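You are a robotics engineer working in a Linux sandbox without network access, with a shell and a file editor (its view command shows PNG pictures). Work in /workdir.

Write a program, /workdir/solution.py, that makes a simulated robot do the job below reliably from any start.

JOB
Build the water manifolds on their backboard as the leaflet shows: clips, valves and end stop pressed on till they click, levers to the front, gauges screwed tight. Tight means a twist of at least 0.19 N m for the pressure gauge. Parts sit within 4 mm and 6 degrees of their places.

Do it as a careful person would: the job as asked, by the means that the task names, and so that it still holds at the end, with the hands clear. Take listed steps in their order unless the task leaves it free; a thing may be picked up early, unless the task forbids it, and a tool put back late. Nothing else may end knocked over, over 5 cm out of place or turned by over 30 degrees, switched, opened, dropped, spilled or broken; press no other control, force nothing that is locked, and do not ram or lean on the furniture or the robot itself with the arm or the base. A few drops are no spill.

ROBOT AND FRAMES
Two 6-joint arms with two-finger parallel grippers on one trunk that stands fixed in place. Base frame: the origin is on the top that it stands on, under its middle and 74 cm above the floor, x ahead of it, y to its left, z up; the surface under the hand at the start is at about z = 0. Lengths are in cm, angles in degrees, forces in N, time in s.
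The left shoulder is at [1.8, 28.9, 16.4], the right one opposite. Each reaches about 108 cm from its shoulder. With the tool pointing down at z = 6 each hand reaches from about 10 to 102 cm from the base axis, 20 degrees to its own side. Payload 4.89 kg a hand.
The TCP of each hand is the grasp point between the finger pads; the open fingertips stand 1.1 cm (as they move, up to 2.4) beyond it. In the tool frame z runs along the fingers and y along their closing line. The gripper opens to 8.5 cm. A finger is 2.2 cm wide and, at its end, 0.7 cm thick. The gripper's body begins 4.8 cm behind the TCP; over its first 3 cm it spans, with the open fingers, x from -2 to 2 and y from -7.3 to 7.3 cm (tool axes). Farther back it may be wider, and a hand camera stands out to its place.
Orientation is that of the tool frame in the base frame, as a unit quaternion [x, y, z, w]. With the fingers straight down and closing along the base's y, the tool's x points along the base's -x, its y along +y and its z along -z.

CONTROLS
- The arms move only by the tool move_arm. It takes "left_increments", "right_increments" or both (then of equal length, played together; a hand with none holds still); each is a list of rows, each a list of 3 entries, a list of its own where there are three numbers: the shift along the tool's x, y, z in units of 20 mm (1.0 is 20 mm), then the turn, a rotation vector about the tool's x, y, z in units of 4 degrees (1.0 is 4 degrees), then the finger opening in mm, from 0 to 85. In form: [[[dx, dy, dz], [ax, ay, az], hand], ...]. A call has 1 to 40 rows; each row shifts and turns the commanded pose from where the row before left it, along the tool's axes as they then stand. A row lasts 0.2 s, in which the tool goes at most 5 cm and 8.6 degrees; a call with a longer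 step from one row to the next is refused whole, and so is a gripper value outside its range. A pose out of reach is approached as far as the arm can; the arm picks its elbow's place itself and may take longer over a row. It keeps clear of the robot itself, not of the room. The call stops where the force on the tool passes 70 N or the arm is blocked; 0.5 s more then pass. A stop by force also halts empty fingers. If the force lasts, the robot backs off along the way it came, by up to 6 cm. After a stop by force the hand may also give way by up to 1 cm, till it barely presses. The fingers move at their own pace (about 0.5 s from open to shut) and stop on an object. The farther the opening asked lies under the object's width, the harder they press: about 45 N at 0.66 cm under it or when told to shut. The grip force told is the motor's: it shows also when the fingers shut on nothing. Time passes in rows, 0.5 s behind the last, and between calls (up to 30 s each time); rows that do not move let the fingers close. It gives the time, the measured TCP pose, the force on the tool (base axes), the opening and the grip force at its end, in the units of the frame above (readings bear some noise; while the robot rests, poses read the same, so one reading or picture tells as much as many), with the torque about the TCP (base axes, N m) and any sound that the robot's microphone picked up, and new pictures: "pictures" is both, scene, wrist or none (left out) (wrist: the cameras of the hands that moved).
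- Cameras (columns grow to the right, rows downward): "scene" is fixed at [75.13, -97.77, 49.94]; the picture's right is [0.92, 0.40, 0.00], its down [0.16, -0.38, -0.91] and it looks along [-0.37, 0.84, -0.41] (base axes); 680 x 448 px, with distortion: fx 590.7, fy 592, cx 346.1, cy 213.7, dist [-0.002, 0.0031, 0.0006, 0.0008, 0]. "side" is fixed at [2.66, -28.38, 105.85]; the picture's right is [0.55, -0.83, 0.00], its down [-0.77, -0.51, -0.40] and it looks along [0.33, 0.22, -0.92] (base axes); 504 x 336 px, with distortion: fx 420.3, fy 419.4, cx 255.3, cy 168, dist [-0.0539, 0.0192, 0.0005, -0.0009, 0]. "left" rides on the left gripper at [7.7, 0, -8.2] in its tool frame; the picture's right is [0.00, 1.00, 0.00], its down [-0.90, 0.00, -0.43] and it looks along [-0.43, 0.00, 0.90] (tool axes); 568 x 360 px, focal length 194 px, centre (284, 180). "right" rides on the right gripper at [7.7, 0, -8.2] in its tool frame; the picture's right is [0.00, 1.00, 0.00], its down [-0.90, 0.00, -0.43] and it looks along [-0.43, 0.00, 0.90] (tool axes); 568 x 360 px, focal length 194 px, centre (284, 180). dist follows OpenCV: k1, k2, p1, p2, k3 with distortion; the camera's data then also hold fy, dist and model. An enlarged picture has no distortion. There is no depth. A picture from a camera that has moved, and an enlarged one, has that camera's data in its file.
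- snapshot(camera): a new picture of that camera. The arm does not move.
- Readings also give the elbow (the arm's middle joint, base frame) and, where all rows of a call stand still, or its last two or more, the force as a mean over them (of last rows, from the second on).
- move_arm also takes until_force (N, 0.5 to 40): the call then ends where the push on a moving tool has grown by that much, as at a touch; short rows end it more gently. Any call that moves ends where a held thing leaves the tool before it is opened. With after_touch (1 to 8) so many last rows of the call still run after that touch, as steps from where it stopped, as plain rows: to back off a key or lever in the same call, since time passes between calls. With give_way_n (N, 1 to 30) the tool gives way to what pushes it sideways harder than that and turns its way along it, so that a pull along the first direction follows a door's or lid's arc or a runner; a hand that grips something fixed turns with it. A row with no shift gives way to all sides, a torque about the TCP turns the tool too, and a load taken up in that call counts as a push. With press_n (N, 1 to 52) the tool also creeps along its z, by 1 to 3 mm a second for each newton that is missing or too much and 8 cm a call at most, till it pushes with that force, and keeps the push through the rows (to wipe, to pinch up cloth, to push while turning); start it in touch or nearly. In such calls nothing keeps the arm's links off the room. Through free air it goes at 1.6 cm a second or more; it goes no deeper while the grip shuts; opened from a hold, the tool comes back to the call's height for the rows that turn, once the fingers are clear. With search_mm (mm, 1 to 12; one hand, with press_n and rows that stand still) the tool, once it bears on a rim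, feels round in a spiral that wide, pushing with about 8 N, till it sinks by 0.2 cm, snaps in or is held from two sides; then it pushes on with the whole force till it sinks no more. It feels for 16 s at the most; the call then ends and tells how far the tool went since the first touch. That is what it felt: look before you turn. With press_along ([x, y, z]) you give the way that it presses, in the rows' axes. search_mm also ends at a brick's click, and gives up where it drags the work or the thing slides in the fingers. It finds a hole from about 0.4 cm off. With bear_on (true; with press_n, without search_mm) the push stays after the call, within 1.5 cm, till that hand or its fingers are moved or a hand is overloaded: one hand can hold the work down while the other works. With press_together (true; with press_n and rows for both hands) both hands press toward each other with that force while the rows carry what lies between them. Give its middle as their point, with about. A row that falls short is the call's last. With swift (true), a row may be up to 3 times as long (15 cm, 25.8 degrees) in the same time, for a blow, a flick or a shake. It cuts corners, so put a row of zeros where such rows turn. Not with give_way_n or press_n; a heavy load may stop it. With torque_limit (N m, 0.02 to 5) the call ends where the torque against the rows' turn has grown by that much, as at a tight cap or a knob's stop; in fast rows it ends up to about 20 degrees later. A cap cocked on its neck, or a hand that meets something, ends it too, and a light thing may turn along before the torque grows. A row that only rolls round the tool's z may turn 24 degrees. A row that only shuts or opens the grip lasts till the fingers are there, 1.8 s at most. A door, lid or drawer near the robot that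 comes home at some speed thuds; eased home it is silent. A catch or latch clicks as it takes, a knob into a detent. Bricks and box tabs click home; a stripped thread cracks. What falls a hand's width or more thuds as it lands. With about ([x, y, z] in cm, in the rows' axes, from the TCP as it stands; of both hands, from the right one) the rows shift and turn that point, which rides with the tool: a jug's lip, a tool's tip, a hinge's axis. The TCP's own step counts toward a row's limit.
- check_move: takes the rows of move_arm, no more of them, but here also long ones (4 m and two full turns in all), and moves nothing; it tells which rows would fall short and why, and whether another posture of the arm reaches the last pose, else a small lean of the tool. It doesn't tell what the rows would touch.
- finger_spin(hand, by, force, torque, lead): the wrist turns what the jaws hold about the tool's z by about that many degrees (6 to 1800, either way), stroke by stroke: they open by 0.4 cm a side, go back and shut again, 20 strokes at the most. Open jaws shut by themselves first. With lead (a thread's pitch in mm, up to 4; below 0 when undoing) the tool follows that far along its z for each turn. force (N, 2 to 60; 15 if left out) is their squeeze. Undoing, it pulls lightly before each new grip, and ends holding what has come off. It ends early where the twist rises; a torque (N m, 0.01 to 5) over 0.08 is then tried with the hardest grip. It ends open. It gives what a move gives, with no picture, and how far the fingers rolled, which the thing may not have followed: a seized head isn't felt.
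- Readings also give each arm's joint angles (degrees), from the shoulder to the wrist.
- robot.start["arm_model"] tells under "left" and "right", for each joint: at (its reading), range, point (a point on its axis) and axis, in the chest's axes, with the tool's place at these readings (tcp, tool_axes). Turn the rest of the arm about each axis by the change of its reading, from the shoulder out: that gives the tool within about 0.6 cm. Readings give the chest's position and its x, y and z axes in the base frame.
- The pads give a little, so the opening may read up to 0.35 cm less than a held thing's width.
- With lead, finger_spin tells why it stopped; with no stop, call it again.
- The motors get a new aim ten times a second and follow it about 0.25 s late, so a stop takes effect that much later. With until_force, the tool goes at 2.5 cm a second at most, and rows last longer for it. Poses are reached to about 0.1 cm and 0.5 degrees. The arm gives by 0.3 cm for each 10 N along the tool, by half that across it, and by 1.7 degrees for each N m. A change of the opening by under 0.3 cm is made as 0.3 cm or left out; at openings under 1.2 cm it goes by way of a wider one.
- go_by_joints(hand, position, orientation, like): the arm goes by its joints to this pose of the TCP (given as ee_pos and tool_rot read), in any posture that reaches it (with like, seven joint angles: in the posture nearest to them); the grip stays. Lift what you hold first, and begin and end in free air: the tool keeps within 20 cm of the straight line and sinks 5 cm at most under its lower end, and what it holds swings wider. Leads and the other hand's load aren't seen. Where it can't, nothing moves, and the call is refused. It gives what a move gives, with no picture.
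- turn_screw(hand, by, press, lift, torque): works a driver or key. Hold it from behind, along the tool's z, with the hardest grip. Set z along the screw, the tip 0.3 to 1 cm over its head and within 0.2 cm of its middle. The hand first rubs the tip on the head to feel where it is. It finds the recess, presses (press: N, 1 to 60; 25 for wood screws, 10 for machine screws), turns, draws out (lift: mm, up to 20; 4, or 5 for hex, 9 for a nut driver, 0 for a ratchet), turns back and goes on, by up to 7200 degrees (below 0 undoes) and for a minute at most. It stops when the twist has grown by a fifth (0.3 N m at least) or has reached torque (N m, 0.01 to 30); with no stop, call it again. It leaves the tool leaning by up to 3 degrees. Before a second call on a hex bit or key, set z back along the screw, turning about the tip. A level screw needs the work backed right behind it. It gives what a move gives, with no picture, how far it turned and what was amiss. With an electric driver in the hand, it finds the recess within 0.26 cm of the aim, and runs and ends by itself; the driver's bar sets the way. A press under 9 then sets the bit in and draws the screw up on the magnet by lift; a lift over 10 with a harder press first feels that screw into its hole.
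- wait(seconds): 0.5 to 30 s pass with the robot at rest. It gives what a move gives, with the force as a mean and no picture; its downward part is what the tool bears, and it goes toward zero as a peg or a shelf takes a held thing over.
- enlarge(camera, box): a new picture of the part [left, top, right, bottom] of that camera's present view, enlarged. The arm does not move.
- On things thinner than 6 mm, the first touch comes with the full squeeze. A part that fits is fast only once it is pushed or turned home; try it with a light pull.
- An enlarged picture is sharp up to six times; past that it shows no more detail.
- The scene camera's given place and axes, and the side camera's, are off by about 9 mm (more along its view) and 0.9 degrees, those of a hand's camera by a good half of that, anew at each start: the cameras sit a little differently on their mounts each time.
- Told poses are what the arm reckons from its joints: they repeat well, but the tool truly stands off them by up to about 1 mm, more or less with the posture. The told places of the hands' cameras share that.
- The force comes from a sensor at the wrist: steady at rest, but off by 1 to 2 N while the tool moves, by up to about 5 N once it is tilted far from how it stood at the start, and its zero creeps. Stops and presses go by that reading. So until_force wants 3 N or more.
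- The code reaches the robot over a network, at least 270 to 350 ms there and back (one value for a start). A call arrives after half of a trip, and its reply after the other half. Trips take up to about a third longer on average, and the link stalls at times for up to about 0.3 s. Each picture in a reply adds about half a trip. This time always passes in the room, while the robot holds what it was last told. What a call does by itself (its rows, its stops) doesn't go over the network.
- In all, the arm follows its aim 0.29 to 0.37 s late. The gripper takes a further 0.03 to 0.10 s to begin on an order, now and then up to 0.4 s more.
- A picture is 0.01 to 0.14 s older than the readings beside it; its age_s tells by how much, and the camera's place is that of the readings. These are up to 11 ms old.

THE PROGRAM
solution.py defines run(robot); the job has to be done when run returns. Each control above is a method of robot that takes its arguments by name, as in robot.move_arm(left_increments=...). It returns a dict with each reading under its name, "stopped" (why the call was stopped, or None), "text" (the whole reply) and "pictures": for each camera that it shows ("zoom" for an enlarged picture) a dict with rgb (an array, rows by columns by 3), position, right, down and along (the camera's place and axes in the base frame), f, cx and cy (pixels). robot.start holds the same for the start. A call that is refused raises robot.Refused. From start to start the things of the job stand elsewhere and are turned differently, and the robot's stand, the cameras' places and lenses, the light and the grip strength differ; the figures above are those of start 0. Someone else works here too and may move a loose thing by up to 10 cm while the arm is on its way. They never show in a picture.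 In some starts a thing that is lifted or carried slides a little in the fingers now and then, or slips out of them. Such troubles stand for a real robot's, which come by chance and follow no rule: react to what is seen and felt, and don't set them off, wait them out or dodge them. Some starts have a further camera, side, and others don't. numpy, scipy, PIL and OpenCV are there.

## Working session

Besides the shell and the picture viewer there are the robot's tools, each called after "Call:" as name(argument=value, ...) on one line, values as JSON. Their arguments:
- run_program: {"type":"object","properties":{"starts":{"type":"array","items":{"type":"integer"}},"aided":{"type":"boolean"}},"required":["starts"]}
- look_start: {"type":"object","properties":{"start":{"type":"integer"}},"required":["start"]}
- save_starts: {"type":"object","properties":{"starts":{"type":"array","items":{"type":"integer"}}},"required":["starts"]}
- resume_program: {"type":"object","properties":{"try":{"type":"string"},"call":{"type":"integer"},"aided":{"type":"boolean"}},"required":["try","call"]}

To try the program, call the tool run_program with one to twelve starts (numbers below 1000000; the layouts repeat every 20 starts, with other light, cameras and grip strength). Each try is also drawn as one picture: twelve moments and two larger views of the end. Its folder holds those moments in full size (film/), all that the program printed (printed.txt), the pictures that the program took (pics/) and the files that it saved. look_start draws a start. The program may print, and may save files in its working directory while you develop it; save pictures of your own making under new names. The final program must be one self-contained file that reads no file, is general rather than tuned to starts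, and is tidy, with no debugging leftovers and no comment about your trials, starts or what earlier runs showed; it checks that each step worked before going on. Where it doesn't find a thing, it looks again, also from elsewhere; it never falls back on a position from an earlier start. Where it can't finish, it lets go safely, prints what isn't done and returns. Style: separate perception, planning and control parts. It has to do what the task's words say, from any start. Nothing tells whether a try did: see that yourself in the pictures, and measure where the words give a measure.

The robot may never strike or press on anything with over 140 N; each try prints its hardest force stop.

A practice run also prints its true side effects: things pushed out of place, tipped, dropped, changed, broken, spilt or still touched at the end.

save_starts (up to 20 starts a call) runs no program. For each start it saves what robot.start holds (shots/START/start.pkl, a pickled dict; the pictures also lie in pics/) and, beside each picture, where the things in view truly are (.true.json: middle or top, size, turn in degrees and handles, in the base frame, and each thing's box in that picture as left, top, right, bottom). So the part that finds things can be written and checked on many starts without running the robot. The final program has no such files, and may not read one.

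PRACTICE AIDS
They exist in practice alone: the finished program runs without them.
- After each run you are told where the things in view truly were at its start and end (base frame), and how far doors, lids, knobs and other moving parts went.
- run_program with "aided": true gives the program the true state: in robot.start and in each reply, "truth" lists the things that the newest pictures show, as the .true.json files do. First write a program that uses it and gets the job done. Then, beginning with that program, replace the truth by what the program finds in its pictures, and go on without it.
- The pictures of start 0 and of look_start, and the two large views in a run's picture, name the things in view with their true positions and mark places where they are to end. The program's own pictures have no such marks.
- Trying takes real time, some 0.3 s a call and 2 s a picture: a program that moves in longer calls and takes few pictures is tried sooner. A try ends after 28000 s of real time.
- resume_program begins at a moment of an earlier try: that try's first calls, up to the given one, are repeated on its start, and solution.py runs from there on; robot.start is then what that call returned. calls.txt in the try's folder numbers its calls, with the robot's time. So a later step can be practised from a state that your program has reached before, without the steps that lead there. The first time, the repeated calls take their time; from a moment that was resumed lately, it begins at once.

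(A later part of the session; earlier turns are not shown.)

```bash
cd /workdir; cat dev/src/00_head.py dev/src/10_models.py
```

```text
"""Builds the water manifold set on its backboard, in the order that the leaflet gives.

Parts of this file:
  geometry    poses and convex solids
  models      the shapes of the kit, the gripper and the fixed surroundings
  perception  finding things in the hand cameras' pictures and measuring their poses
  planning    arm kinematics, clearances, and the choice of grasps, views and paths
  control     the robot's calls, wrapped as moves, grips and presses
  job         the steps of the leaflet, each checked before the next

Lengths are in cm, angles in degrees, forces in N.  A pose is a 4 x 4 matrix in the base frame.
"""
import itertools
from dataclasses import dataclass, field
from functools import cached_property, lru_cache

import cv2
import numpy as np
from scipy.spatial import ConvexHull, cKDTree
from scipy.spatial.distance import cdist
from scipy.spatial.transform import Rotation


# ======================================================================================
# Geometry
# ======================================================================================

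X, Y, Z = np.eye(3)


def pose(position=(0, 0, 0), rotation=None):
    result = np.eye(4)
    result[:3, 3] = position
    if rotation is not None:
        result[:3, :3] = rotation
    return result


def shift(x=0.0, y=0.0, z=0.0):
    return pose((x, y, z))


def spin(vector):
    """The rotation matrix of a rotation vector in degrees."""
    return cv2.Rodrigues(np.radians(np.asarray(vector, float)))[0]


def turn(axis, angle):
    return pose(rotation=spin(axis * angle))


def rotation_vector(rotation):
    return Rotation.from_matrix(rotation).as_rotvec(degrees=True)


def inverse(frame):
    return pose(-frame[:3, :3].T @ frame[:3, 3], frame[:3, :3].T)


def apply(frame, points):
    return np.asarray(points, float) @ frame[:3, :3].T + frame[:3, 3]


def unit(vectors):
    return vectors / np.maximum(np.linalg.norm(vectors, axis=-1, keepdims=True), 1e-9)


def heading(vector):
    return np.degrees(np.arctan2(vector[1], vector[0]))


def wrap(angle):
    return (angle + 180.0) % 360.0 - 180.0


def angle_between(a, b):
    return np.degrees(np.arccos(np.clip(unit(a) @ unit(b), -1.0, 1.0)))


def distance(a, b):
    """The distance between the origins of two poses."""
    return np.linalg.norm(a[:3, 3] - b[:3, 3])


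def downward(position, yaw, pitch=0.0):
    """A tool pose with the fingers down and the camera's side toward the heading yaw."""
    return pose(position) @ turn(Z, yaw) @ turn(X, 180.0) @ turn(Y, pitch)


class Solid:
    """A convex piece of one material."""

    def __init__(self, material, points):
        points = np.asarray(points, float)
        hull = ConvexHull(points)
        self.material = material
        self.corners, self.triangles = points[hull.vertices], points[hull.simplices]
        self.planes, face = np.unique(hull.equations.round(5) + 0.0, axis=0, return_inverse=True)
        edges = np.array([(*np.delete(hull.simplices[i], k), face[i], face[j])
                          for i, neighbours in enumerate(hull.neighbors)
                          for k, j in enumerate(neighbours) if i < j and face[i] != face[j]])
        self.edge_ends, self.edge_faces = points[edges[:, :2]], edges[:, 2:]
        self.low, self.high = self.corners.min(0), self.corners.max(0)
        self.centre = (self.low + self.high) / 2
        self.radius = np.linalg.norm(self.corners - self.centre, axis=1).max()

    def hit(self, eye, rays):
        """How far each unit ray goes from the eye till it enters the solid."""
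        depth = np.full(len(rays), np.inf)
        offset = self.centre - eye
        near = np.flatnonzero(offset @ offset - (rays @ offset) ** 2 < self.radius ** 2)
        if len(near):
            slope = rays[near] @ self.planes[:, :3].T + 1e-12
            reach = -(self.planes[:, :3] @ eye + self.planes[:, 3]) / slope
            enter = np.where(slope < 0, reach, -np.inf).max(1)
            leave = np.where(slope > 0, reach, np.inf).min(1)
            depth[near] = np.where((enter < leave) & (enter > 0), enter, np.inf)
        return depth

    def outline(self, eye, spacing):
        """Points on the silhouette as seen from the eye, with their outward normals."""
        facing = self.planes[:, :3] @ eye + self.planes[:, 3] > 0
        ends = self.edge_ends[facing[self.edge_faces[:, 0]] != facing[self.edge_faces[:, 1]]]
        start, along = ends[:, 0], ends[:, 1] - ends[:, 0]
        normals = unit(np.cross(along, start - eye))
        normals *= np.sign(np.sum(normals * (start - self.centre), axis=1))[:, None]
        lengths = np.linalg.norm(np.cross(along, unit(start - eye)), axis=1)
        total = np.cumsum(lengths)
        marks = np.arange(spacing / 2, total[-1] if len(total) else 0, spacing)
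        edge = np.searchsorted(total, marks)
        share = (total[edge] - marks) / lengths[edge]
        return start[edge] + share[:, None] * along[edge], normals[edge]


def box(material, xs, ys, zs, bevel=0.0):
    corners = np.array(list(itertools.product(xs, ys, zs)), float)
    if bevel:
        inward = bevel * np.sign(corners.mean(0) - corners)
        steps = np.vstack([1 - np.eye(3), 0.3 + 0.7 * np.eye(3)])
        corners = np.vstack([corners + inward * step for step in steps])
    return Solid(material, corners)


def lathe(material, profile, frame=np.eye(4), sides=20):
    """A body of revolution about the frame's z, from (radius, height) pairs."""
    angles = (np.arange(sides) + 0.5) * 2 * np.pi / sides
    rings = [(r * np.cos(a), r * np.sin(a), z) for r, z in profile for a in angles]
    return Solid(material, apply(frame, rings))


@lru_cache(maxsize=None)
def corners(shape):
    return np.vstack([solid.corners for solid in shape])


@lru_cache(maxsize=None)
def bounds(shape):
    """The middle and the radius of a ball round a shape, which is a tuple of solids."""
    points = corners(shape)
    centre = (points.min(0) + points.max(0)) / 2
    return centre, np.linalg.norm(points - centre, axis=1).max()


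def cast(bodies, eye, rays):
    """The first solid of the (shape, pose) bodies that each ray meets: depth and material."""
    depth = np.full(len(rays), np.inf)
    material = np.full(len(rays), "", dtype="U8")
    for shape, frame in bodies:
        centre, radius = bounds(shape)
        offset = apply(frame, centre) - eye
        if not np.any(offset @ offset - (rays @ offset) ** 2 < radius ** 2):
            continue
        local_eye, local_rays = apply(inverse(frame), eye), rays @ frame[:3, :3]
        for solid in shape:
            reach = solid.hit(local_eye, local_rays)
            nearer = reach < depth
            depth[nearer], material[nearer] = reach[nearer], solid.material
    return depth, material


@lru_cache(maxsize=None)
def skin(shape):
    """Points spread over the surface of a shape, more closely on small pieces."""
    points = [corners(shape)]
    for solid in shape:
        spacing = np.clip(np.median(solid.high - solid.low) / 14, 0.4, 1.5)
        for a, b, c in solid.triangles:
            count = int(np.ceil(max(map(np.linalg.norm, (a - b, b - c, c - a))) / spacing))
            s, t = np.triu_indices(count + 1)
            spread = a + np.outer(s, b - a) / count + np.outer(count - t, c - a) / count
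            points.append(spread[np.unique((spread / spacing).round(), axis=0, return_index=True)[1]])
    points = np.vstack(points)
    return points[np.unique((points / 0.3).round(), axis=0, return_index=True)[1]]


@lru_cache(maxsize=None)
def core(shape, depth=0.35):
    """Points that lie about this deep under the surface of a shape."""
    halves = [(solid, (solid.high - solid.low) / 2) for solid in shape]
    return np.vstack([solid.centre + (skin((solid,)) - solid.centre) * (1 - depth / half)
                      for solid, half in halves if half.min() > depth])


# ======================================================================================
# Models
# ======================================================================================

SLAB = 1.8                                   # thickness of the backboard and of the valve block
SADDLE_Y = {"red": 4.25, "blue": -4.25}      # the board's +y is its back, the inlets point to -x
SADDLE_X, SADDLE_Z, CLIP_Z = 13.5, 2.9, 6.0
STUB_X, PORT_X = (-9.0, -4.0, 1.0), 8.3
STUB_SEAT, PORT_SEAT = 3.6, 3.6              # above the manifold's underside
PEGS = tuple(itertools.product((-3.0, 3.0), (-6.0, 0.0, 6.0)))
OPEN_X = 5.0                                 # where a hand has most room between the two manifolds
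WALL_Y = 36.0                                # the back of the bench, behind the board's middle
ANY_YAW = tuple(range(0, 360, 15))


@dataclass(frozen=True)
class Grip:
    """How a part is held from above to be mounted."""
    tips: tuple          # where the middle between the fingertips lies in the part's frame
    yaws: tuple          # the headings that the camera's side of the hand may take in that frame
    width: float


@dataclass(frozen=True, eq=False)
class Kind:
    """A sort of thing: its shape, how it shows in a picture, how it rests and how it is held."""
    name: str
    shape: tuple
    anchor: tuple                # a point in a piece that is seen from above, and its colours
    grain: float                 # the step of the search for it
    rests: tuple = (np.eye(4),)  # its poses at rest on a level top, upright first
    tumbles: tuple = ()          # the ways in which it may be turned when it has fallen on other things
    round: bool = False
    lookalikes: tuple = ()       # turns in its own frame that leave its silhouette much the same
    grips: tuple = ()            # the best first
    handles: tuple = ()          # points about which it can be pinched however it lies; the last is for tight places
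    girth: float = 0.0           # how far it may stand out from a handle to either finger


@dataclass(eq=False)
class Thing:
    kind: Kind
    pose: np.ndarray
    score: float = 1.0

    @property
    def body(self):
        return self.kind.shape, self.pose

    @property
    def centre(self):
        return apply(self.pose, bounds(self.kind.shape)[0])

    @property
    def radius(self):
        return bounds(self.kind.shape)[1]

    @property
    def lean(self):
        return angle_between(self.pose[:3, 2], Z)


def depth_in(thing, points):
    """How deep each point lies in a thing; below zero it is outside."""
    local = apply(inverse(thing.pose), points)
    return np.max([-(local @ solid.planes[:, :3].T + solid.planes[:, 3]).max(1) for solid in thing.kind.shape], axis=0)


def resting(shape, *turns):
    """The poses in which the shape, turned in these ways, just touches the plane z = 0."""
    return tuple(shift(z=-apply(way, corners(shape))[:, 2].min()) @ way for way in (np.eye(4), *turns))


def tumbling(tilt_axis, tilts, roll_axis=Z, rolls=(0,)):
    return tuple(turn(tilt_axis, tilt) @ turn(roll_axis, roll) for tilt in tilts for roll in rolls)


def board_kind():
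    shape = [box("wood", (-19, 19), (-8.5, 8.5), (0, SLAB)),
             box("blue", (-3.5, 3.5), (-8.2, -6.4), (SLAB, SLAB + 0.02)),
             box("red", (-3.5, 3.5), (6.4, 8.2), (SLAB, SLAB + 0.02))]
    for x in (-SADDLE_X, SADDLE_X):
        xs = (x - 1, x + 1)
        shape += [box("black", xs, (-7.4, 7.4), (SLAB, 3.2)), box("black", xs, (-2.75, 2.75), (3.2, 4.43))]
        for side in (-1, 1):
            section = ((5.7, 3.2), (5.7, 5.5), (6.0, 5.95), (7.4, 5.95), (7.4, 3.2))
            shape += [Solid("black", [(end, side * y, z) for end in xs for y, z in section]),
                      lathe("black", ((0.43, 5.95), (0.43, 7.0), (0.3, 7.2)), shift(x, side * 6.55), 10)]
    return Kind("backboard", tuple(shape), ((0, -7.3, SLAB), ("blue",)), 0.6)


def manifold_kind(name, colour):
    inlet = shift(z=1.7) @ turn(Y, -90)
    shape = [box("white", (-14.6, 14.6), (-1.4, 1.4), (0.3, 3.1), 0.1),
             box(colour, (-16.3, -14.6), (-1.7, 1.7), (0, 3.4), 0.3),
             box(colour, (14.6, 16.3), (-1.7, 1.7), (0, 3.4), 0.3),
             box(colour, (-11, 11), (-1.42, -1.4), (1.2, 2.2)),
             box(colour, (2.9, 6.3), (-0.8, 0.8), (3.1, 3.12)),
             lathe("brass", ((1.35, 16.3), (1.35, 17.2)), inlet, 6),
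             lathe("brass", ((1.05, 17.2), (1.05, 18.6)), inlet, 12),
             lathe("brass", ((1.17, 3.1), (1.17, 3.5)), shift(PORT_X), 6),
             lathe("brass", ((0.57, 3.5), (0.57, 4.85)), shift(PORT_X), 12)]
    for x in STUB_X:
        shape += [lathe("brass", ((1.17, 3.1), (1.17, 3.55)), shift(x), 6),
                  lathe("copper", ((0.8, 3.55), (0.8, 5.3), (0.68, 5.5)), shift(x), 14)]
    shape = tuple(shape)
    return Kind(name, shape, ((15.45, 0, 1.7), (colour,)), 0.5, resting(shape, turn(X, 90), turn(X, -90)),
                tumbling(Y, (0, -8, 8), X, range(0, 360, 30)), lookalikes=(turn(Z, 180),),
                grips=tuple(Grip((-1.5, 0, z), (0, 180), 2.8) for z in (1.0, 2.1)),
                handles=((-1.5, 0, 1.7), (1.0, 0, 4.8), (-4.0, 0, 4.8), (-6.5, 0, 1.7), (3.8, 0, 1.7)), girth=1.9)


def clip_kind():
    shape = (box("white", (-1, 1), (-7.4, 7.4), (0, 0.8)),
             box("white", (-0.69, 0.69), (-2.45, 2.45), (0.8, 2.2), 0.1),
             *(lathe("black", ((0.46, -0.01), (0.46, 0.81)), shift(y=y), 12) for y in (-6.55, 6.55)))
    return Kind("clip", shape, ((0, 0, 0.8), ("white",)), 0.4, resting(shape, turn(Y, 90), turn(Y, 180)),
                tumbling(X, (0, -12, 12, -26, 26), Y, range(0, 360, 45)),
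                grips=(Grip((0, 0, 0.92), (90, -90), 1.35), Grip((0, 0, 0.92), (0, 180), 4.9)),
                handles=((0, 0, 1.8), *((0, y, 0.4) for y in (4, -4, 6.4, -6.4, 0))), girth=2.6)


def valve_kind(colour):
    shape = (lathe("brass", ((1.24, 0), (1.24, 5.7), (1.05, 6.0))),
             lathe(colour, ((0.79, 6.0), (0.79, 8.3), (0.72, 8.4))),
             lathe("black", ((0.58, 8.4), (0.58, 8.41)), sides=14),
             lathe("brass", ((0.5, 1.1), (0.5, 1.77)), shift(z=3.1) @ turn(X, 90), 8),
             box(colour, (-0.62, 0.62), (-2.12, -1.77), (2.5, 7.05), 0.06))
    lying = [turn(X, 90) @ turn(Z, roll) for roll in (72, -72)]
    return Kind(colour + " valve", shape, ((0, 0, 7.4), (colour,)), 0.3, resting(shape, *lying),
                (np.eye(4), *tumbling(X, (25, 50, 70, 90, 110, 130), Z, range(0, 360, 45))),
                grips=(Grip((0, 0, 6.1), (-90,), 1.55), Grip((0, 0, 6.1), (90,), 1.55)),
                handles=tuple((0, 0, z) for z in (4.0, 3.4, 4.6, 5.2, 1.1, 8.3)), girth=2.4)


def stop_kind():
    shape = (lathe("brass", ((1.15, 0.25), (1.24, 0.35), (1.24, 2.85), (1.12, 3.0))),
             lathe("groove", ((1.245, 1.98), (1.245, 2.18))),
             lathe("collar", ((1.1, 0), (1.1, 0.25))),
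             lathe("bore", ((0.8, -0.01), (0.8, 0)), sides=14))
    return Kind("end stop", shape, ((0, 0, 1.5), ("brass",)), 0.35, resting(shape, turn(X, 90), turn(X, 180)),
                tumbling(X, range(0, 181, 20)), round=True, lookalikes=(shift(z=3) @ turn(X, 180),),
                grips=tuple(Grip((0, 0, z), ANY_YAW, 2.5) for z in (1.0, 2.0)),
                handles=((0, 0, 1.5),), girth=2.0)


def gauge_kind():
    shape = (lathe("brass", ((1.12, 0), (1.21, 0.1), (1.21, 1.75)), sides=16),
             lathe("bore", ((0.6, -0.01), (0.6, 0)), sides=14),
             lathe("brass", ((0.8, 1.75), (0.8, 2.1)), sides=12),
             lathe("black", ((2.0, 2.1), (2.2, 2.3), (2.2, 4.1)), sides=28),
             lathe("white", ((2.23, 4.1), (2.23, 4.22)), sides=28))
    return Kind("gauge", shape, ((0, 0, 3.6), ("white", "black")), 0.4,
                resting(shape, turn(X, 90), turn(X, 66), turn(X, 180)), tumbling(X, range(0, 181, 20)),
                round=True, grips=(Grip((0, 0, 2.6), ANY_YAW, 4.4),),
                handles=((0, 0, 3.1), (0, 0, 2.1), (0, 0, 0.7)), girth=3.1)


def block_kind():
    shape = (box("wood", (-6.25, 6.25), (-9, 9), (0, SLAB)),
             *(lathe("peg", ((0.62, SLAB), (0.62, 2.8)), shift(x, y), 10) for x, y in PEGS))
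    return Kind("valve block", shape, ((0, 0, SLAB), ()), 0.5)


def leaflet_kind():
    sections = {"white": ((-9.65, 0), (5.0, 26.5), (5.1, 26.4), (-9.5, 0)),
                "card": ((-9.4, 0), (5.1, 26.2), (5.2, 26.2), (9.65, 0))}
    shape = tuple(Solid(material, [(x, y, z) for x in (-21, 21) for y, z in section])
                  for material, section in sections.items())
    return Kind("leaflet", shape, ((0, -4.1, 10), ("white",)), 1.5)


BOARD, BLOCK, LEAFLET = board_kind(), block_kind(), leaflet_kind()
MANIFOLD = {"red": manifold_kind("hot manifold", "red"), "blue": manifold_kind("cold manifold", "blue")}
VALVE = {colour: valve_kind(colour) for colour in ("red", "blue")}
CLIP, STOP, GAUGE = clip_kind(), stop_kind(), gauge_kind()
KIT = {MANIFOLD["red"]: 1, MANIFOLD["blue"]: 1, VALVE["red"]: 2, VALVE["blue"]: 3, CLIP: 2, GAUGE: 2, STOP: 1}

TRUNK = (lathe("robot", ((5.2, 0), (5.2, 9))), box("robot", (-12, 7.5), (-3.0, 3.0), (8.5, 12)),
         box("robot", (-14, 2.6), (-2.6, 2.6), (12, 70)),
         *(lathe("robot", ((8.0, 0), (6.5, 10), (6.5, 24)), shift(6, y)) for y in (-42, 42)))
JOINT = (lathe("robot", ((4.5, -7.5), (8.0, -3.5), (8.0, 3.5), (4.5, 7.5)), sides=8),)


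def tip_reach(opening):
    """How far the fingertips stand beyond the TCP: they swing on links as the gripper shuts."""
    return np.sqrt(5.715 ** 2 - (opening / 2 - 0.55) ** 2) - 3.255


def finger_boxes(opening):
    """The pads, their backs and the links as (xs, ys, zs) spans in the tool frame."""
    gap, tip = opening / 2, tip_reach(opening)
    finger = ((1.1, 0.7, 3.75, 0.0), (0.8, 1.3, 4.4, 0.5), (1.4, 3.4, 7.5, 4.3))
    return [((-x, x), sorted((side * gap, side * (gap + y))), (tip - back, tip - front))
            for side in (-1, 1) for x, y, back, front in finger]


def palm_box(opening):
    half = max(6.3, opening / 2 + 3.4)
    return (-2, 2), (-half, half), (-10, -4.8)


def hand_boxes(opening, camera):
    """Boxes round the whole hand with its wrist, its plug and its camera."""
    return np.array([*finger_boxes(opening), palm_box(opening), ((-4, 4), (-4, 4), (-30, -9.7)),
                     ((-5.5, 0), (-1.8, 1.8), (-13, -8.0)),
                     ((0, camera[0] + 2.4), (-1.5, 1.5), (-14, camera[2] + 0.3))])


@lru_cache(maxsize=None)
def gripper_shape(opening):
    """What a hand's camera sees of its own gripper."""
    return tuple(box("gripper", *spans) for spans in (*finger_boxes(opening), palm_box(opening)))
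```

```bash
cd /workdir; cat dev/src/20_perception.py
```

```text
# ======================================================================================
# Perception
# ======================================================================================

COLOURS = ("red", "blue", "brass", "copper", "white", "black")
FLAT = (2.0, 2.0, 0, 0, 0, 15.0)             # how far a fit may stray: x, y, z, and turns about them
UPRIGHT = (1.0, 1.0, 1.0, 0, 0, 15.0)
IN_HAND = (0.5, 0.05, 0.5, 0.5, 6.0, 6.0)
LOOSE = (2.0, 2.0, 1.5, 10.0, 10.0, 15.0)
PLAIN, SURE, DOUBTFUL = 0.65, 0.5, 0.35      # scores at which a thing is settled, believed and given up


def ramp(values, low, high):
    return np.clip((values - low) / (high - low), 0, 1)


def colour_index(materials):
    """For each material its colour map; the last map is blank, for those without one."""
    return np.array([COLOURS.index(m) if m in COLOURS else len(COLOURS) for m in materials], int)


def camera_pose(picture):
    axes = np.column_stack([picture["right"], picture["down"], picture["along"]])
    return pose(picture["position"], Rotation.from_matrix(axes).as_matrix())


class View:
    """A picture of a hand's camera, with the place from which it was taken."""

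    def __init__(self, picture, tool, opening, mount, joints):
        self.rgb, self.focal = picture["rgb"], picture["f"]
        self.middle = np.array([picture["cx"], picture["cy"]]) - 0.5
        self.tool = tool
        self.set_mount(mount)
        self.robot = [(gripper_shape(round(max(opening, 0.0), 1)), tool), (TRUNK, np.eye(4)),
                      *((JOINT, pose(joint)) for joint in joints[self.contains(self.project(joints), -200)])]

    def set_mount(self, mount):
        self.camera = self.tool @ mount
        self.eye = self.camera[:3, 3]

    @cached_property
    def tones(self):
        return cv2.GaussianBlur(np.sqrt(self.rgb.astype(np.float32) / 255), (0, 0), 0.8)

    @cached_property
    def colours(self):
        """For each pixel, how much it looks like each of the COLOURS."""
        red, green, blue = cv2.split(cv2.GaussianBlur(self.rgb.astype(np.float32), (0, 0), 0.7))
        total = red + green + blue + 20
        u, v, light = (red - green) / total, (green - blue) / total, total / 3
        chroma = np.hypot(u, v)
        brass = ramp(v - 0.35 * u, 0.08, 0.12)
        return np.dstack([ramp(u - v, 0.09, 0.2), ramp(-u - v, 0.06, 0.16), brass,
                          ramp(u, 0.11, 0.16) * ramp(v, 0.05, 0.08) * (1 - brass),
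                          ramp(light / 4000 - chroma, -0.04, 0.0) * ramp(light, 65, 100),
                          ramp(-light, -90, -55) * ramp(-chroma, -0.13, -0.06) + np.maximum(np.log(70 / light), 0),
                          0 * u])

    def project(self, points):
        local = (points - self.eye) @ self.camera[:3, :3]
        return local[..., :2] / np.maximum(local[..., 2:], 0.1) * self.focal + self.middle

    def rays(self, pixels):
        slopes = (pixels - self.middle) / self.focal
        return unit(np.column_stack([slopes, np.ones(len(slopes))])) @ self.camera[:3, :3].T

    def pixel_size(self, point):
        return max((point - self.eye) @ self.camera[:3, 2], 1.0) / self.focal

    def contains(self, pixels, margin=3):
        height, width = self.rgb.shape[:2]
        return np.all((pixels > margin) & (pixels < (width - 1 - margin, height - 1 - margin)), axis=-1)

    def colour_at(self, points, index):
        height, width = self.rgb.shape[:2]
        pixels = np.clip(self.project(points) + 0.5, 0, (width - 1, height - 1)).astype(int)
        return self.colours[pixels[..., 1], pixels[..., 0], index]

    def cover(self, bodies):
        """The pixels that these bodies take up."""
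        mask = np.zeros(self.rgb.shape[:2], np.uint8)
        for shape, frame in bodies:
            for solid in shape:
                points = apply(frame, solid.corners)
                if np.all((points - self.eye) @ self.camera[:3, 2] > 0.1):
                    cv2.fillConvexPoly(mask, cv2.convexHull(self.project(points).round().astype(np.int32)), 1)
        return cv2.dilate(mask, np.ones((5, 5)))


@dataclass
class Outline:
    """Points where a piece of a shape stands against something of another material."""
    points: np.ndarray
    normals: np.ndarray
    inner: np.ndarray
    outer: np.ndarray

    def __getitem__(self, keep):
        return Outline(self.points[keep], self.normals[keep], self.inner[keep], self.outer[keep])

    def __len__(self):
        return len(self.points)


def own_outline(shape, eye, spacing, inset):
    """The outline that an eye sees of a shape standing alone, all in the shape's frame."""
    pieces = [solid.outline(eye, spacing) for solid in shape]
    points, normals = (np.vstack(part) for part in zip(*pieces))
    materials = np.repeat([solid.material for solid in shape], [len(piece[0]) for piece in pieces])
    reach = np.linalg.norm(points - eye, axis=1)
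    probes = np.vstack([points - inset * normals, points + inset * normals])
    depth, met = (result.reshape(2, -1) for result in cast([(shape, np.eye(4))], eye, unit(probes - eye)))
    keep = (met[0] == materials) & (met[1] != materials) & np.all(depth > reach - 0.3 - 6 * inset, axis=0)
    return Outline(points, normals, colour_index(materials), colour_index(met[1]))[keep]


def seen_outline(view, thing, others):
    """The part of a thing's outline that a view shows, with its shares of the whole and of the unhidden part."""
    size = view.pixel_size(thing.centre)
    spacing = max(3 * size, thing.radius / 40)
    own = own_outline(thing.kind.shape, apply(inverse(thing.pose), view.eye), spacing, max(1.2 * size, 0.06))
    line = Outline(apply(thing.pose, own.points), own.normals @ thing.pose[:3, :3].T, own.inner, own.outer)
    line = line[view.contains(view.project(line.points))]
    offsets = line.points + 2 * size * line.normals - view.eye
    depth, behind = cast([*view.robot, *(other.body for other in others)], view.eye, unit(offsets))
    blends = (colour_index(behind) == line.inner) & (line.inner < len(COLOURS)) & (line.outer == len(COLOURS))
    unhidden = depth > np.linalg.norm(offsets, axis=1) - 0.4
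    line = line[unhidden & ~blends]
    return line, len(line) / max(len(own), 1), len(line) / max(unhidden.sum(), 1)


def edge_offsets(view, line, reach):
    """For each outline point, by how many pixels the picture's edge lies outward of it (nan: none)."""
    pixels = view.project(line.points)
    across = unit(view.project(line.points + 0.01 * line.normals) - pixels)
    steps = np.arange(-reach - 3, reach + 4)
    probes = (pixels[:, None] + across[:, None] * steps[:, None]).astype(np.float32)
    tones = cv2.remap(view.tones, probes[..., 0], probes[..., 1], cv2.INTER_LINEAR, borderMode=cv2.BORDER_REPLICATE)
    slope = np.linalg.norm(tones[:, 3:-1] - tones[:, 1:-3], axis=2)
    columns, rows = np.clip(probes + 0.5, 0, np.array(view.rgb.shape[1::-1]) - 1).astype(int).transpose(2, 0, 1)
    colour = view.colours[rows, columns, line.inner[:, None]]
    fading = np.clip(colour[:, :-6] - colour[:, 6:], -0.3, 1.0)
    peak = (slope[:, 1:-1] >= slope[:, 2:]) & (slope[:, 1:-1] >= slope[:, :-2]) & (slope[:, 1:-1] > 0.015)
    merit = peak * np.minimum(slope[:, 1:-1], 0.1) * (0.35 + fading) * np.exp(-(steps[3:-3] / reach) ** 2)
    best, each = merit.argmax(1), np.arange(len(line))
    before, top, after = (slope[each, best + k] for k in range(3))
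    offsets = steps[3:-3][best] + np.clip(0.5 * (before - after) / (before - 2 * top + after - 1e-9), -0.5, 0.5)
    return np.where(merit.max(1) > 0, offsets, np.nan), across


def edge_misfits(view, thing, others, reach):
    """Outline points, their misfits in units of the expected scatter, and how a shift would cut those."""
    line = seen_outline(view, thing, others)[0]
    if not len(line):
        return np.zeros((0, 3)), np.zeros(0), np.zeros((0, 3))
    size = view.pixel_size(thing.centre)
    reach = int(np.clip(reach / size, 2, 40))
    offsets, across = edge_offsets(view, line, reach)
    local = (line.points - view.eye) @ view.camera[:3, :3]
    pull = np.column_stack([across, -np.sum(across * local[:, :2], axis=1) / local[:, 2]])
    pull = (pull * view.focal / local[:, 2:]) @ view.camera[:3, :3].T
    found, scatter = np.isfinite(offsets), max(0.7, reach / 3)
    return line.points[found], offsets[found] / scatter, pull[found] / scatter


def twist_columns(points, pull, frame):
    """How the misfits answer to shifts along, and turns about, the axes of a frame."""
    moments = np.radians(np.cross(points - frame[:3, 3], pull))
    return np.hstack([pull @ frame[:3, :3], moments @ frame[:3, :3]])


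def twisted(frame, twist):
    """The motion in the base frame that a twist in the given frame stands for."""
    return frame @ pose(twist[:3], spin(twist[3:])) @ inverse(frame)


def robust_step(columns, misfits, strayed, spread):
    """The least-squares step that discounts outliers and keeps the whole change within its spread."""
    spread = np.maximum(spread, 1e-5)
    step = np.zeros(len(spread))
    for scale in (3.0, 1.5, 1.0, 1.0, 1.0):
        weighted = columns.T * (0.25 / (1 + ((misfits - columns @ step) / scale) ** 2))
        step = np.linalg.solve(weighted @ columns + np.diag(spread ** -2.0), weighted @ misfits - strayed / spread ** 2)
    return step


def fit(views, thing, others, spread=FLAT, reaches=(0.6, 0.35, 0.2, 0.12), axes=np.eye(3)):
    """A copy of the thing, moved till its outline lies on the edges in the views, with its score."""
    thing, strayed = Thing(thing.kind, thing.pose), np.zeros(6)
    for reach in reaches:
        points, misfits, pull = map(np.concatenate, zip(*(edge_misfits(v, thing, others, reach) for v in views)))
        frame = pose(thing.centre, axes)
        step = robust_step(twist_columns(points, pull, frame), misfits, strayed, np.array(spread))
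        thing.pose, strayed = twisted(frame, step) @ thing.pose, strayed + step
    thing.score = agreement(views, thing, others)[0]
    return thing


def balance(index):
    """Weights for outline points that give the small patches of a colour a fair say."""
    weights = (index < len(COLOURS)) / np.sqrt(np.bincount(index)[index])
    return weights / max(weights.sum(), 1e-9)


def agreement(views, thing, others):
    """How well the views bear out a thing's colours and edges (0 to 1), and how much of it they show."""
    scores, shares = [], []
    for view in views:
        line, share, distinct = seen_outline(view, thing, others)
        if len(line) < 8:
            continue
        size = view.pixel_size(thing.centre)
        offsets, _ = edge_offsets(view, line, int(max(3, 0.25 / size)))
        sharp = np.mean(np.abs(offsets) < max(1.2, 0.08 / size))
        inset = max(2 * size, 0.15) * line.normals
        inner, outer = (view.colour_at(line.points + side, line.inner) for side in (-inset, inset))
        contrast = np.clip(inner - outer, -1, 1)
        tinted = np.any(line.inner < len(COLOURS))
        score = np.sqrt(sharp * max(contrast @ balance(line.inner), 0.0)) if tinted else sharp
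        score *= ramp(distinct, 0.3, 0.75)
        telling = np.isin(line.inner, colour_index(thing.kind.anchor[1]))
        scores.append(score * ramp(contrast[telling].mean(), -0.1, 0.3) if telling.sum() > 5 else score)
        shares.append(share)
    return (np.average(scores, weights=shares), max(shares)) if scores else (0.0, 0.0)


@lru_cache(maxsize=None)
def stencil(kind, bearing):
    """Probes inside and outside a kind's outline, as seen from one of a few rounded bearings."""
    centre, radius = bounds(kind.shape)
    eye = centre + (30 + radius) * unit(np.array(bearing) + (0.011, 0.007, 0.003))
    line = own_outline(kind.shape, eye, kind.grain / 2, kind.grain / 3)
    if not np.any(line.inner < len(COLOURS)):
        return np.zeros((64, 3)), np.zeros((64, 3)), np.full(64, len(COLOURS))
    chosen = np.random.default_rng(0).choice(len(line), 64, p=balance(line.inner))
    points, step = line.points[chosen], kind.grain * line.normals[chosen]
    return points - step, points + step, line.inner[chosen]


def strange_pixels(view, kind, known):
    """The pixels that have the colour of a kind's anchor and aren't accounted for, and a step to sample them by."""
    step = max(kind.grain * view.focal / max(view.eye[2], 10.0), 1.0)
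    colours = kind.anchor[1]
    accounted = [([solid for solid in thing.kind.shape if solid.material in colours or thing.kind is LEAFLET],
                  thing.pose) for thing in known]
    mask = (view.colours[..., colour_index(colours)].max(2) > 0.5) * (1 - view.cover([*view.robot, *accounted]))
    return cv2.morphologyEx(mask, cv2.MORPH_CLOSE, np.ones((int(4 * step) | 1,) * 2)) > 0, step


def anchor_places(view, kind, known, heights):
    """For each height, the points there that the view shows in the colour of a kind's anchor."""
    mask, step = strange_pixels(view, kind, known)
    grid = np.mgrid[0:mask.shape[1] - 1:step, 0:mask.shape[0] - 1:step].reshape(2, -1).T.round().astype(int)
    rays = view.rays(grid[mask[grid[:, 1], grid[:, 0]]])
    rays = rays[rays[:, 2] < -0.3]
    return [view.eye + rays * ((height - view.eye[2]) / rays[:, 2:]) for height in heights]


def match(view, kind, way, origins, probes=slice(None)):
    """How well a view's colours follow the outline of a kind, turned this way, at each of these origins."""
    bearings = np.round(3 * unit(view.eye - origins - way @ bounds(kind.shape)[0]) @ way).astype(int)
    _, first, group = np.unique(bearings @ (1, 8, 64), return_index=True, return_inverse=True)
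    stencils = [stencil(kind, tuple(bearing)) for bearing in bearings[first]]
    inside, outside, index = (np.array(part)[:, probes] for part in zip(*stencils))
    inner, outer = (view.colour_at(origins[:, None] + (side @ way.T)[group], index[group])
                    for side in (inside, outside))
    return np.mean(np.clip(inner - outer, -1, 1), axis=1)


def proposals(views, kind, rest, places):
    """Scored poses that match the pictures: turned as in the rest, in any heading, the anchor at one of the places."""
    span = np.linalg.norm(apply(rest, corners(kind.shape))[:, :2] - apply(rest, kind.anchor[0])[:2], axis=1).max()
    turns = 1 if kind.round and abs(rest[2, 2]) > 0.99 else int(np.clip(4.5 * span / kind.grain, 30, 180))
    for yaw in np.arange(turns) * 360 / turns:
        way = spin(Z * yaw) @ rest[:3, :3]
        origins = places - way @ kind.anchor[0]
        for probes, least in ((slice(12), 0.15), (slice(None), 0.25)):
            if len(origins):
                origins = origins[match(views[0], kind, way, origins, probes) > least]
        if len(origins):
            scores = np.mean([match(view, kind, way, origins) for view in views], axis=0)
            yield from ((scores[k], pose(origins[k], way)) for k in np.argsort(-scores)[:40])


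def refine(views, kind, known, guesses, spread):
    """Fits the most promising of the (score, pose, sort) guesses that differ from each other; the best first."""
    tried, sightings = [], []
    for score, frame, sort in sorted(guesses, key=lambda guess: -guess[0]):
        guess = Thing(kind, frame)
        centre = guess.centre
        if any(np.linalg.norm(place - centre) < 3 and (sort == other_sort or other_score > score + 0.15)
               for other_score, other_sort, place in tried):
            continue
        tried.append((score, sort, centre))
        sighting = fit(views, guess, known, spread, np.array([1.8, 1.0, 0.55, 0.3]) * kind.grain)
        if agreement(views, sighting, known)[1] > 0.4:
            sightings.append(sighting)
        if len(tried) >= 20:
            break
    return sorted(sightings, key=lambda thing: -thing.score)


def detect(views, kind, known, levels=(0.0,), wanted=lambda places, level: np.ones(len(places), bool)):
    """Sightings of a kind at rest on a level top in the first view, besides the known things; the best first."""
    sorts = list(itertools.product(levels, kind.rests))
    layers = anchor_places(views[0], kind, known, [level + apply(rest, kind.anchor[0])[2] for level, rest in sorts])
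    guesses = [(score - 0.05 * (rest is not kind.rests[0]), frame, sort)
               for sort, ((level, rest), places) in enumerate(zip(sorts, layers))
               for score, frame in proposals(views, kind, rest, places[wanted(places, level)])]
    return refine(views, kind, known, guesses, FLAT)


def detect_tumbled(views, kind, known, wanted):
    """Sightings of a kind that lies anyhow, at the places where both views show its anchor's colour."""
    places = np.vstack(anchor_places(views[0], kind, known, np.arange(0.6, 15, 2 * kind.grain)))
    places = places[wanted(places) & views[1].contains(views[1].project(places))]
    columns, rows = views[1].project(places).round().astype(int).T
    places = places[strange_pixels(views[1], kind, known)[0][rows, columns]]
    places = places[np.argsort(np.linalg.norm(views[1].project(places) - views[1].middle, axis=1))[:3000]]
    guesses = []
    for sort, way in enumerate(kind.tumbles):
        lowest = apply(way, kind.anchor[0])[2] - apply(way, corners(kind.shape))[:, 2].min()
        guesses += [(*guess, sort) for guess in proposals(views, kind, way, places[places[:, 2] > lowest - 1])]
    return refine(views, kind, known, guesses, LOOSE)


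def measure(views, flat, others):
    """A thing's pose: as it was fitted flat on its top, unless the views say clearly that it is otherwise."""
    loose = fit(views, flat, others, LOOSE, (0.6, 0.6, 0.35, 0.2, 0.12))
    points = corners(flat.kind.shape)
    lifted = np.abs(apply(loose.pose, points) - apply(flat.pose, points))[:, 2].max()
    if flat.lean < 1:
        return loose if lifted > 0.6 and loose.score > flat.score + 0.06 else flat
    return loose if loose.score > flat.score else flat


def overlap(first, second):
    """The share of one thing that claims the same room as another."""
    if np.linalg.norm(first.centre - second.centre) > first.radius + second.radius:
        return 0.0
    return np.mean(depth_in(second, apply(first.pose, core(first.kind.shape))) > 0)


def recognise_board(views, glimpse):
    """The board, if a closer view bears out a glimpse of it; it is judged freely, as the camera isn't calibrated."""
    board = max([fit(views, glimpse, []), *detect(views, BOARD, [])], key=lambda thing: thing.score)
    return board if fit(views, board, [], LOOSE, (1.0, 0.6, 0.35, 0.2, 0.12)).score > SURE + 0.05 else None


def adjust(views, board, others, mount):
    """A camera's place on its hand and the board's pose, both moved till the board's outline fits all the views."""
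    spread, strayed = np.array([0.6, 0.6, 0.8, 0.8, 0.8, 0.8, *FLAT]), np.zeros(12)
    board = Thing(board.kind, board.pose)
    for reach in (1.6, 1.6, 1.2, 0.8, 0.8, 0.5, 0.3, 0.2, 0.15, 0.12):
        columns, misfits = [], []
        for view in views:
            view.set_mount(mount)
            points, misfit, pull = edge_misfits(view, board, others, reach)
            columns.append(np.hstack([-twist_columns(points, pull, view.camera),
                                      twist_columns(points, pull, board.pose)]))
            misfits.append(misfit)
        step = robust_step(np.vstack(columns), np.concatenate(misfits), strayed, spread)
        strayed += step
        mount, board.pose = mount @ pose(step[:3], spin(step[3:6])), board.pose @ pose(step[6:9], spin(step[9:]))
    for view in views:
        view.set_mount(mount)
    board.score = agreement(views, board, others)[0]
    return mount, board


def calibrate(views, guess, others, mount):
    """The camera's true place on its hand and the board's pose, sought from guesses all round a rough one."""
    for _ in range(2):
        starts = [guess.pose @ shift(x, y) for x, y in itertools.product((0, -1.4, 1.4), repeat=2)]
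        true_mount, guess = max((adjust(views, Thing(BOARD, start), others, mount) for start in starts),
                                key=lambda result: result[1].score)
    return true_mount, guess


@dataclass
class Bench:
    """What is known to stand on the bench."""
    board: Thing = None
    leaflet: Thing = None
    block: Thing = None
    loose: list = field(default_factory=list)
    mounted: list = field(default_factory=list)
    footing: list = field(default_factory=list)      # places at which something has been seen to rest

    def things(self, *left_out):
        everything = (self.board, self.leaflet, self.block, *self.loose, *self.mounted)
        return [thing for thing in everything if thing is not None and thing not in left_out]

    def lacking(self, kind):
        return KIT[kind] - sum(thing.kind is kind for thing in self.loose + self.mounted)

    def over_slab(self, points, margin=0.0):
        """Which points lie over the backboard or the valve block."""
        over = np.zeros(len(points), bool)
        for slab in (self.board, self.block):
            if slab is not None:
                local = np.abs(apply(inverse(slab.pose), points)[:, :2])
                over |= np.all(local < slab.kind.shape[0].high[:2] + margin, axis=1)
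        return over

    def wall_gap(self, points):
        if self.board is None:
            return np.full(len(points), np.inf)
        return WALL_Y - apply(inverse(self.board.pose), points)[:, 1]

    def may_hold(self, places, level=None):
        """Where a thing can be: at all, or at rest on this level."""
        inside = (self.wall_gap(places) > 2) & (np.hypot(*places[:, :2].T) > 6) & (depth_in(self.leaflet, places) < -1)
        if level is None:
            return inside
        if level == 0:
            return inside & ~self.over_slab(places, -2.0)
        return inside & (self.over_slab(places, 5.0) | (self.block is None))

    def update(self, views, sought=None):
        """Brings the loose things into line with a pair of views; the sought kind may lie in any way."""
        due = [thing for thing in self.loose if agreement(views, thing, self.things(thing))[1] > 0.5]
        again = [fit(views, thing, self.things(thing)) for thing in due]
        self.loose = [thing for thing in self.loose if thing not in due]
        self.admit(views, [thing for thing in again
                           if thing.kind is not STOP and (thing.kind is not sought or thing.lean < 5)], PLAIN)
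        kinds = [kind for kind in KIT if sum(thing.kind is kind for thing in self.mounted) < KIT[kind]]
        tumbled = []
        if sought is not None and self.lacking(sought) > 0:
            tumbled = [Thing(sought, thing.pose, thing.score - 0.08)
                       for thing in detect_tumbled(views, sought, self.things(), self.may_hold)]
        for order in (views, views[::-1]):
            fresh = [thing for kind in kinds for thing in detect(order, kind, self.things(), (0.0, SLAB), self.may_hold)]
            self.admit(views, again + fresh + tumbled, SURE)
        self.admit(views, again, DOUBTFUL)
        self.update_block(views)

    def admit(self, views, sightings, least):
        """Notes the sightings that earn this score, the best first, where nothing else is known to be."""
        def merit(thing):
            """The end stop comes late, as it looks much like the foot of a valve."""
            return thing.score - 0.08 * (thing.lean > 20) - 0.25 * (thing.kind is STOP)

        for sighting in sorted(sightings, key=merit, reverse=True):
            needed = least if self.lacking(sighting.kind) > 0 else PLAIN
            if sighting.score > needed - 0.15 and self.has_room(sighting):
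                thing = self.settle(views, sighting)
                if thing.score > needed and self.has_room(thing) and agreement(views, thing, self.things())[1] > 0.35:
                    self.loose.append(thing)
                    self.footing.append(thing.centre[:2])

    def settle(self, views, sighting):
        """The likeliest reading of a sighting: either way round, not sunk in what bears it, and level if it may be."""
        kind, others = sighting.kind, self.things()
        sight = np.mean([view.eye for view in views], axis=0) - sighting.centre
        sight /= sight[2]
        guesses = [sighting.pose @ way for way in (np.eye(4), *kind.lookalikes)]
        if 1 < sighting.lean < 25:
            guesses += [shift(*(sighting.centre + (level + bounds(kind.shape)[0][2] - sighting.centre[2]) * sight))
                        @ turn(Z, heading(sighting.pose[:, 0])) @ shift(*-bounds(kind.shape)[0]) for level in (0, SLAB)]
        readings = [fit(views, Thing(kind, guess), others) for guess in guesses]
        readings.append(measure(views, max(readings, key=lambda thing: thing.score), others))
        for thing in readings:
            points = apply(thing.pose, corners(kind.shape))
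            sunk = np.max(SLAB * self.over_slab(points, -0.4) - points[:, 2])
            if 0.15 < sunk < 1.4:
                thing.pose = shift(*(sunk * sight)) @ thing.pose
                thing.score = agreement(views, thing, others)[0]
        return max(readings, key=lambda thing: thing.score + 0.06 * (thing.lean < 1))

    def has_room(self, thing):
        """Whether a thing can be where it seems to be; hollow parts may stand over pins and stubs."""
        return (not any(overlap(thing, other) for other in self.loose)
                and all(overlap(thing, other) < 0.2 for other in (self.board, self.leaflet, *self.mounted))
                and apply(thing.pose, corners(thing.kind.shape))[:, 2].min() > -1.0)

    def update_block(self, views):
        """The valve block is told by its edges and by the valves that stand on its pegs."""
        standing = [thing for thing in self.loose if thing.kind in VALVE.values() and thing.lean < 10
                    and abs(thing.pose[2, 3] - SLAB) < 0.5]
        others = self.things(self.block)
        if self.block is not None:
            score, share = agreement(views, fit(views, self.block, others), others)
            if share < 0.3 or score > SURE or not standing:
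                return
        pegs = np.array([(x, y, SLAB) for x, y in PEGS])
        guesses = [shift(*valve.pose[:2, 3]) @ turn(Z, heading(valve.pose[:, 0])) @ shift(-x, -y)
                   for valve in standing[:3] for x, y in PEGS]
        blocks = [fit(views, Thing(BLOCK, guess), others, reaches=(0.9, 0.5, 0.3, 0.15)) for guess in guesses]

        def merit(block):
            taken = sum(np.linalg.norm(apply(block.pose, pegs) - v.pose[:3, 3], axis=1).min() < 0.6 for v in standing)
            return block.score + 0.1 * taken

        if blocks and max(blocks, key=merit).score > DOUBTFUL:
            self.block = max(blocks, key=merit)
```

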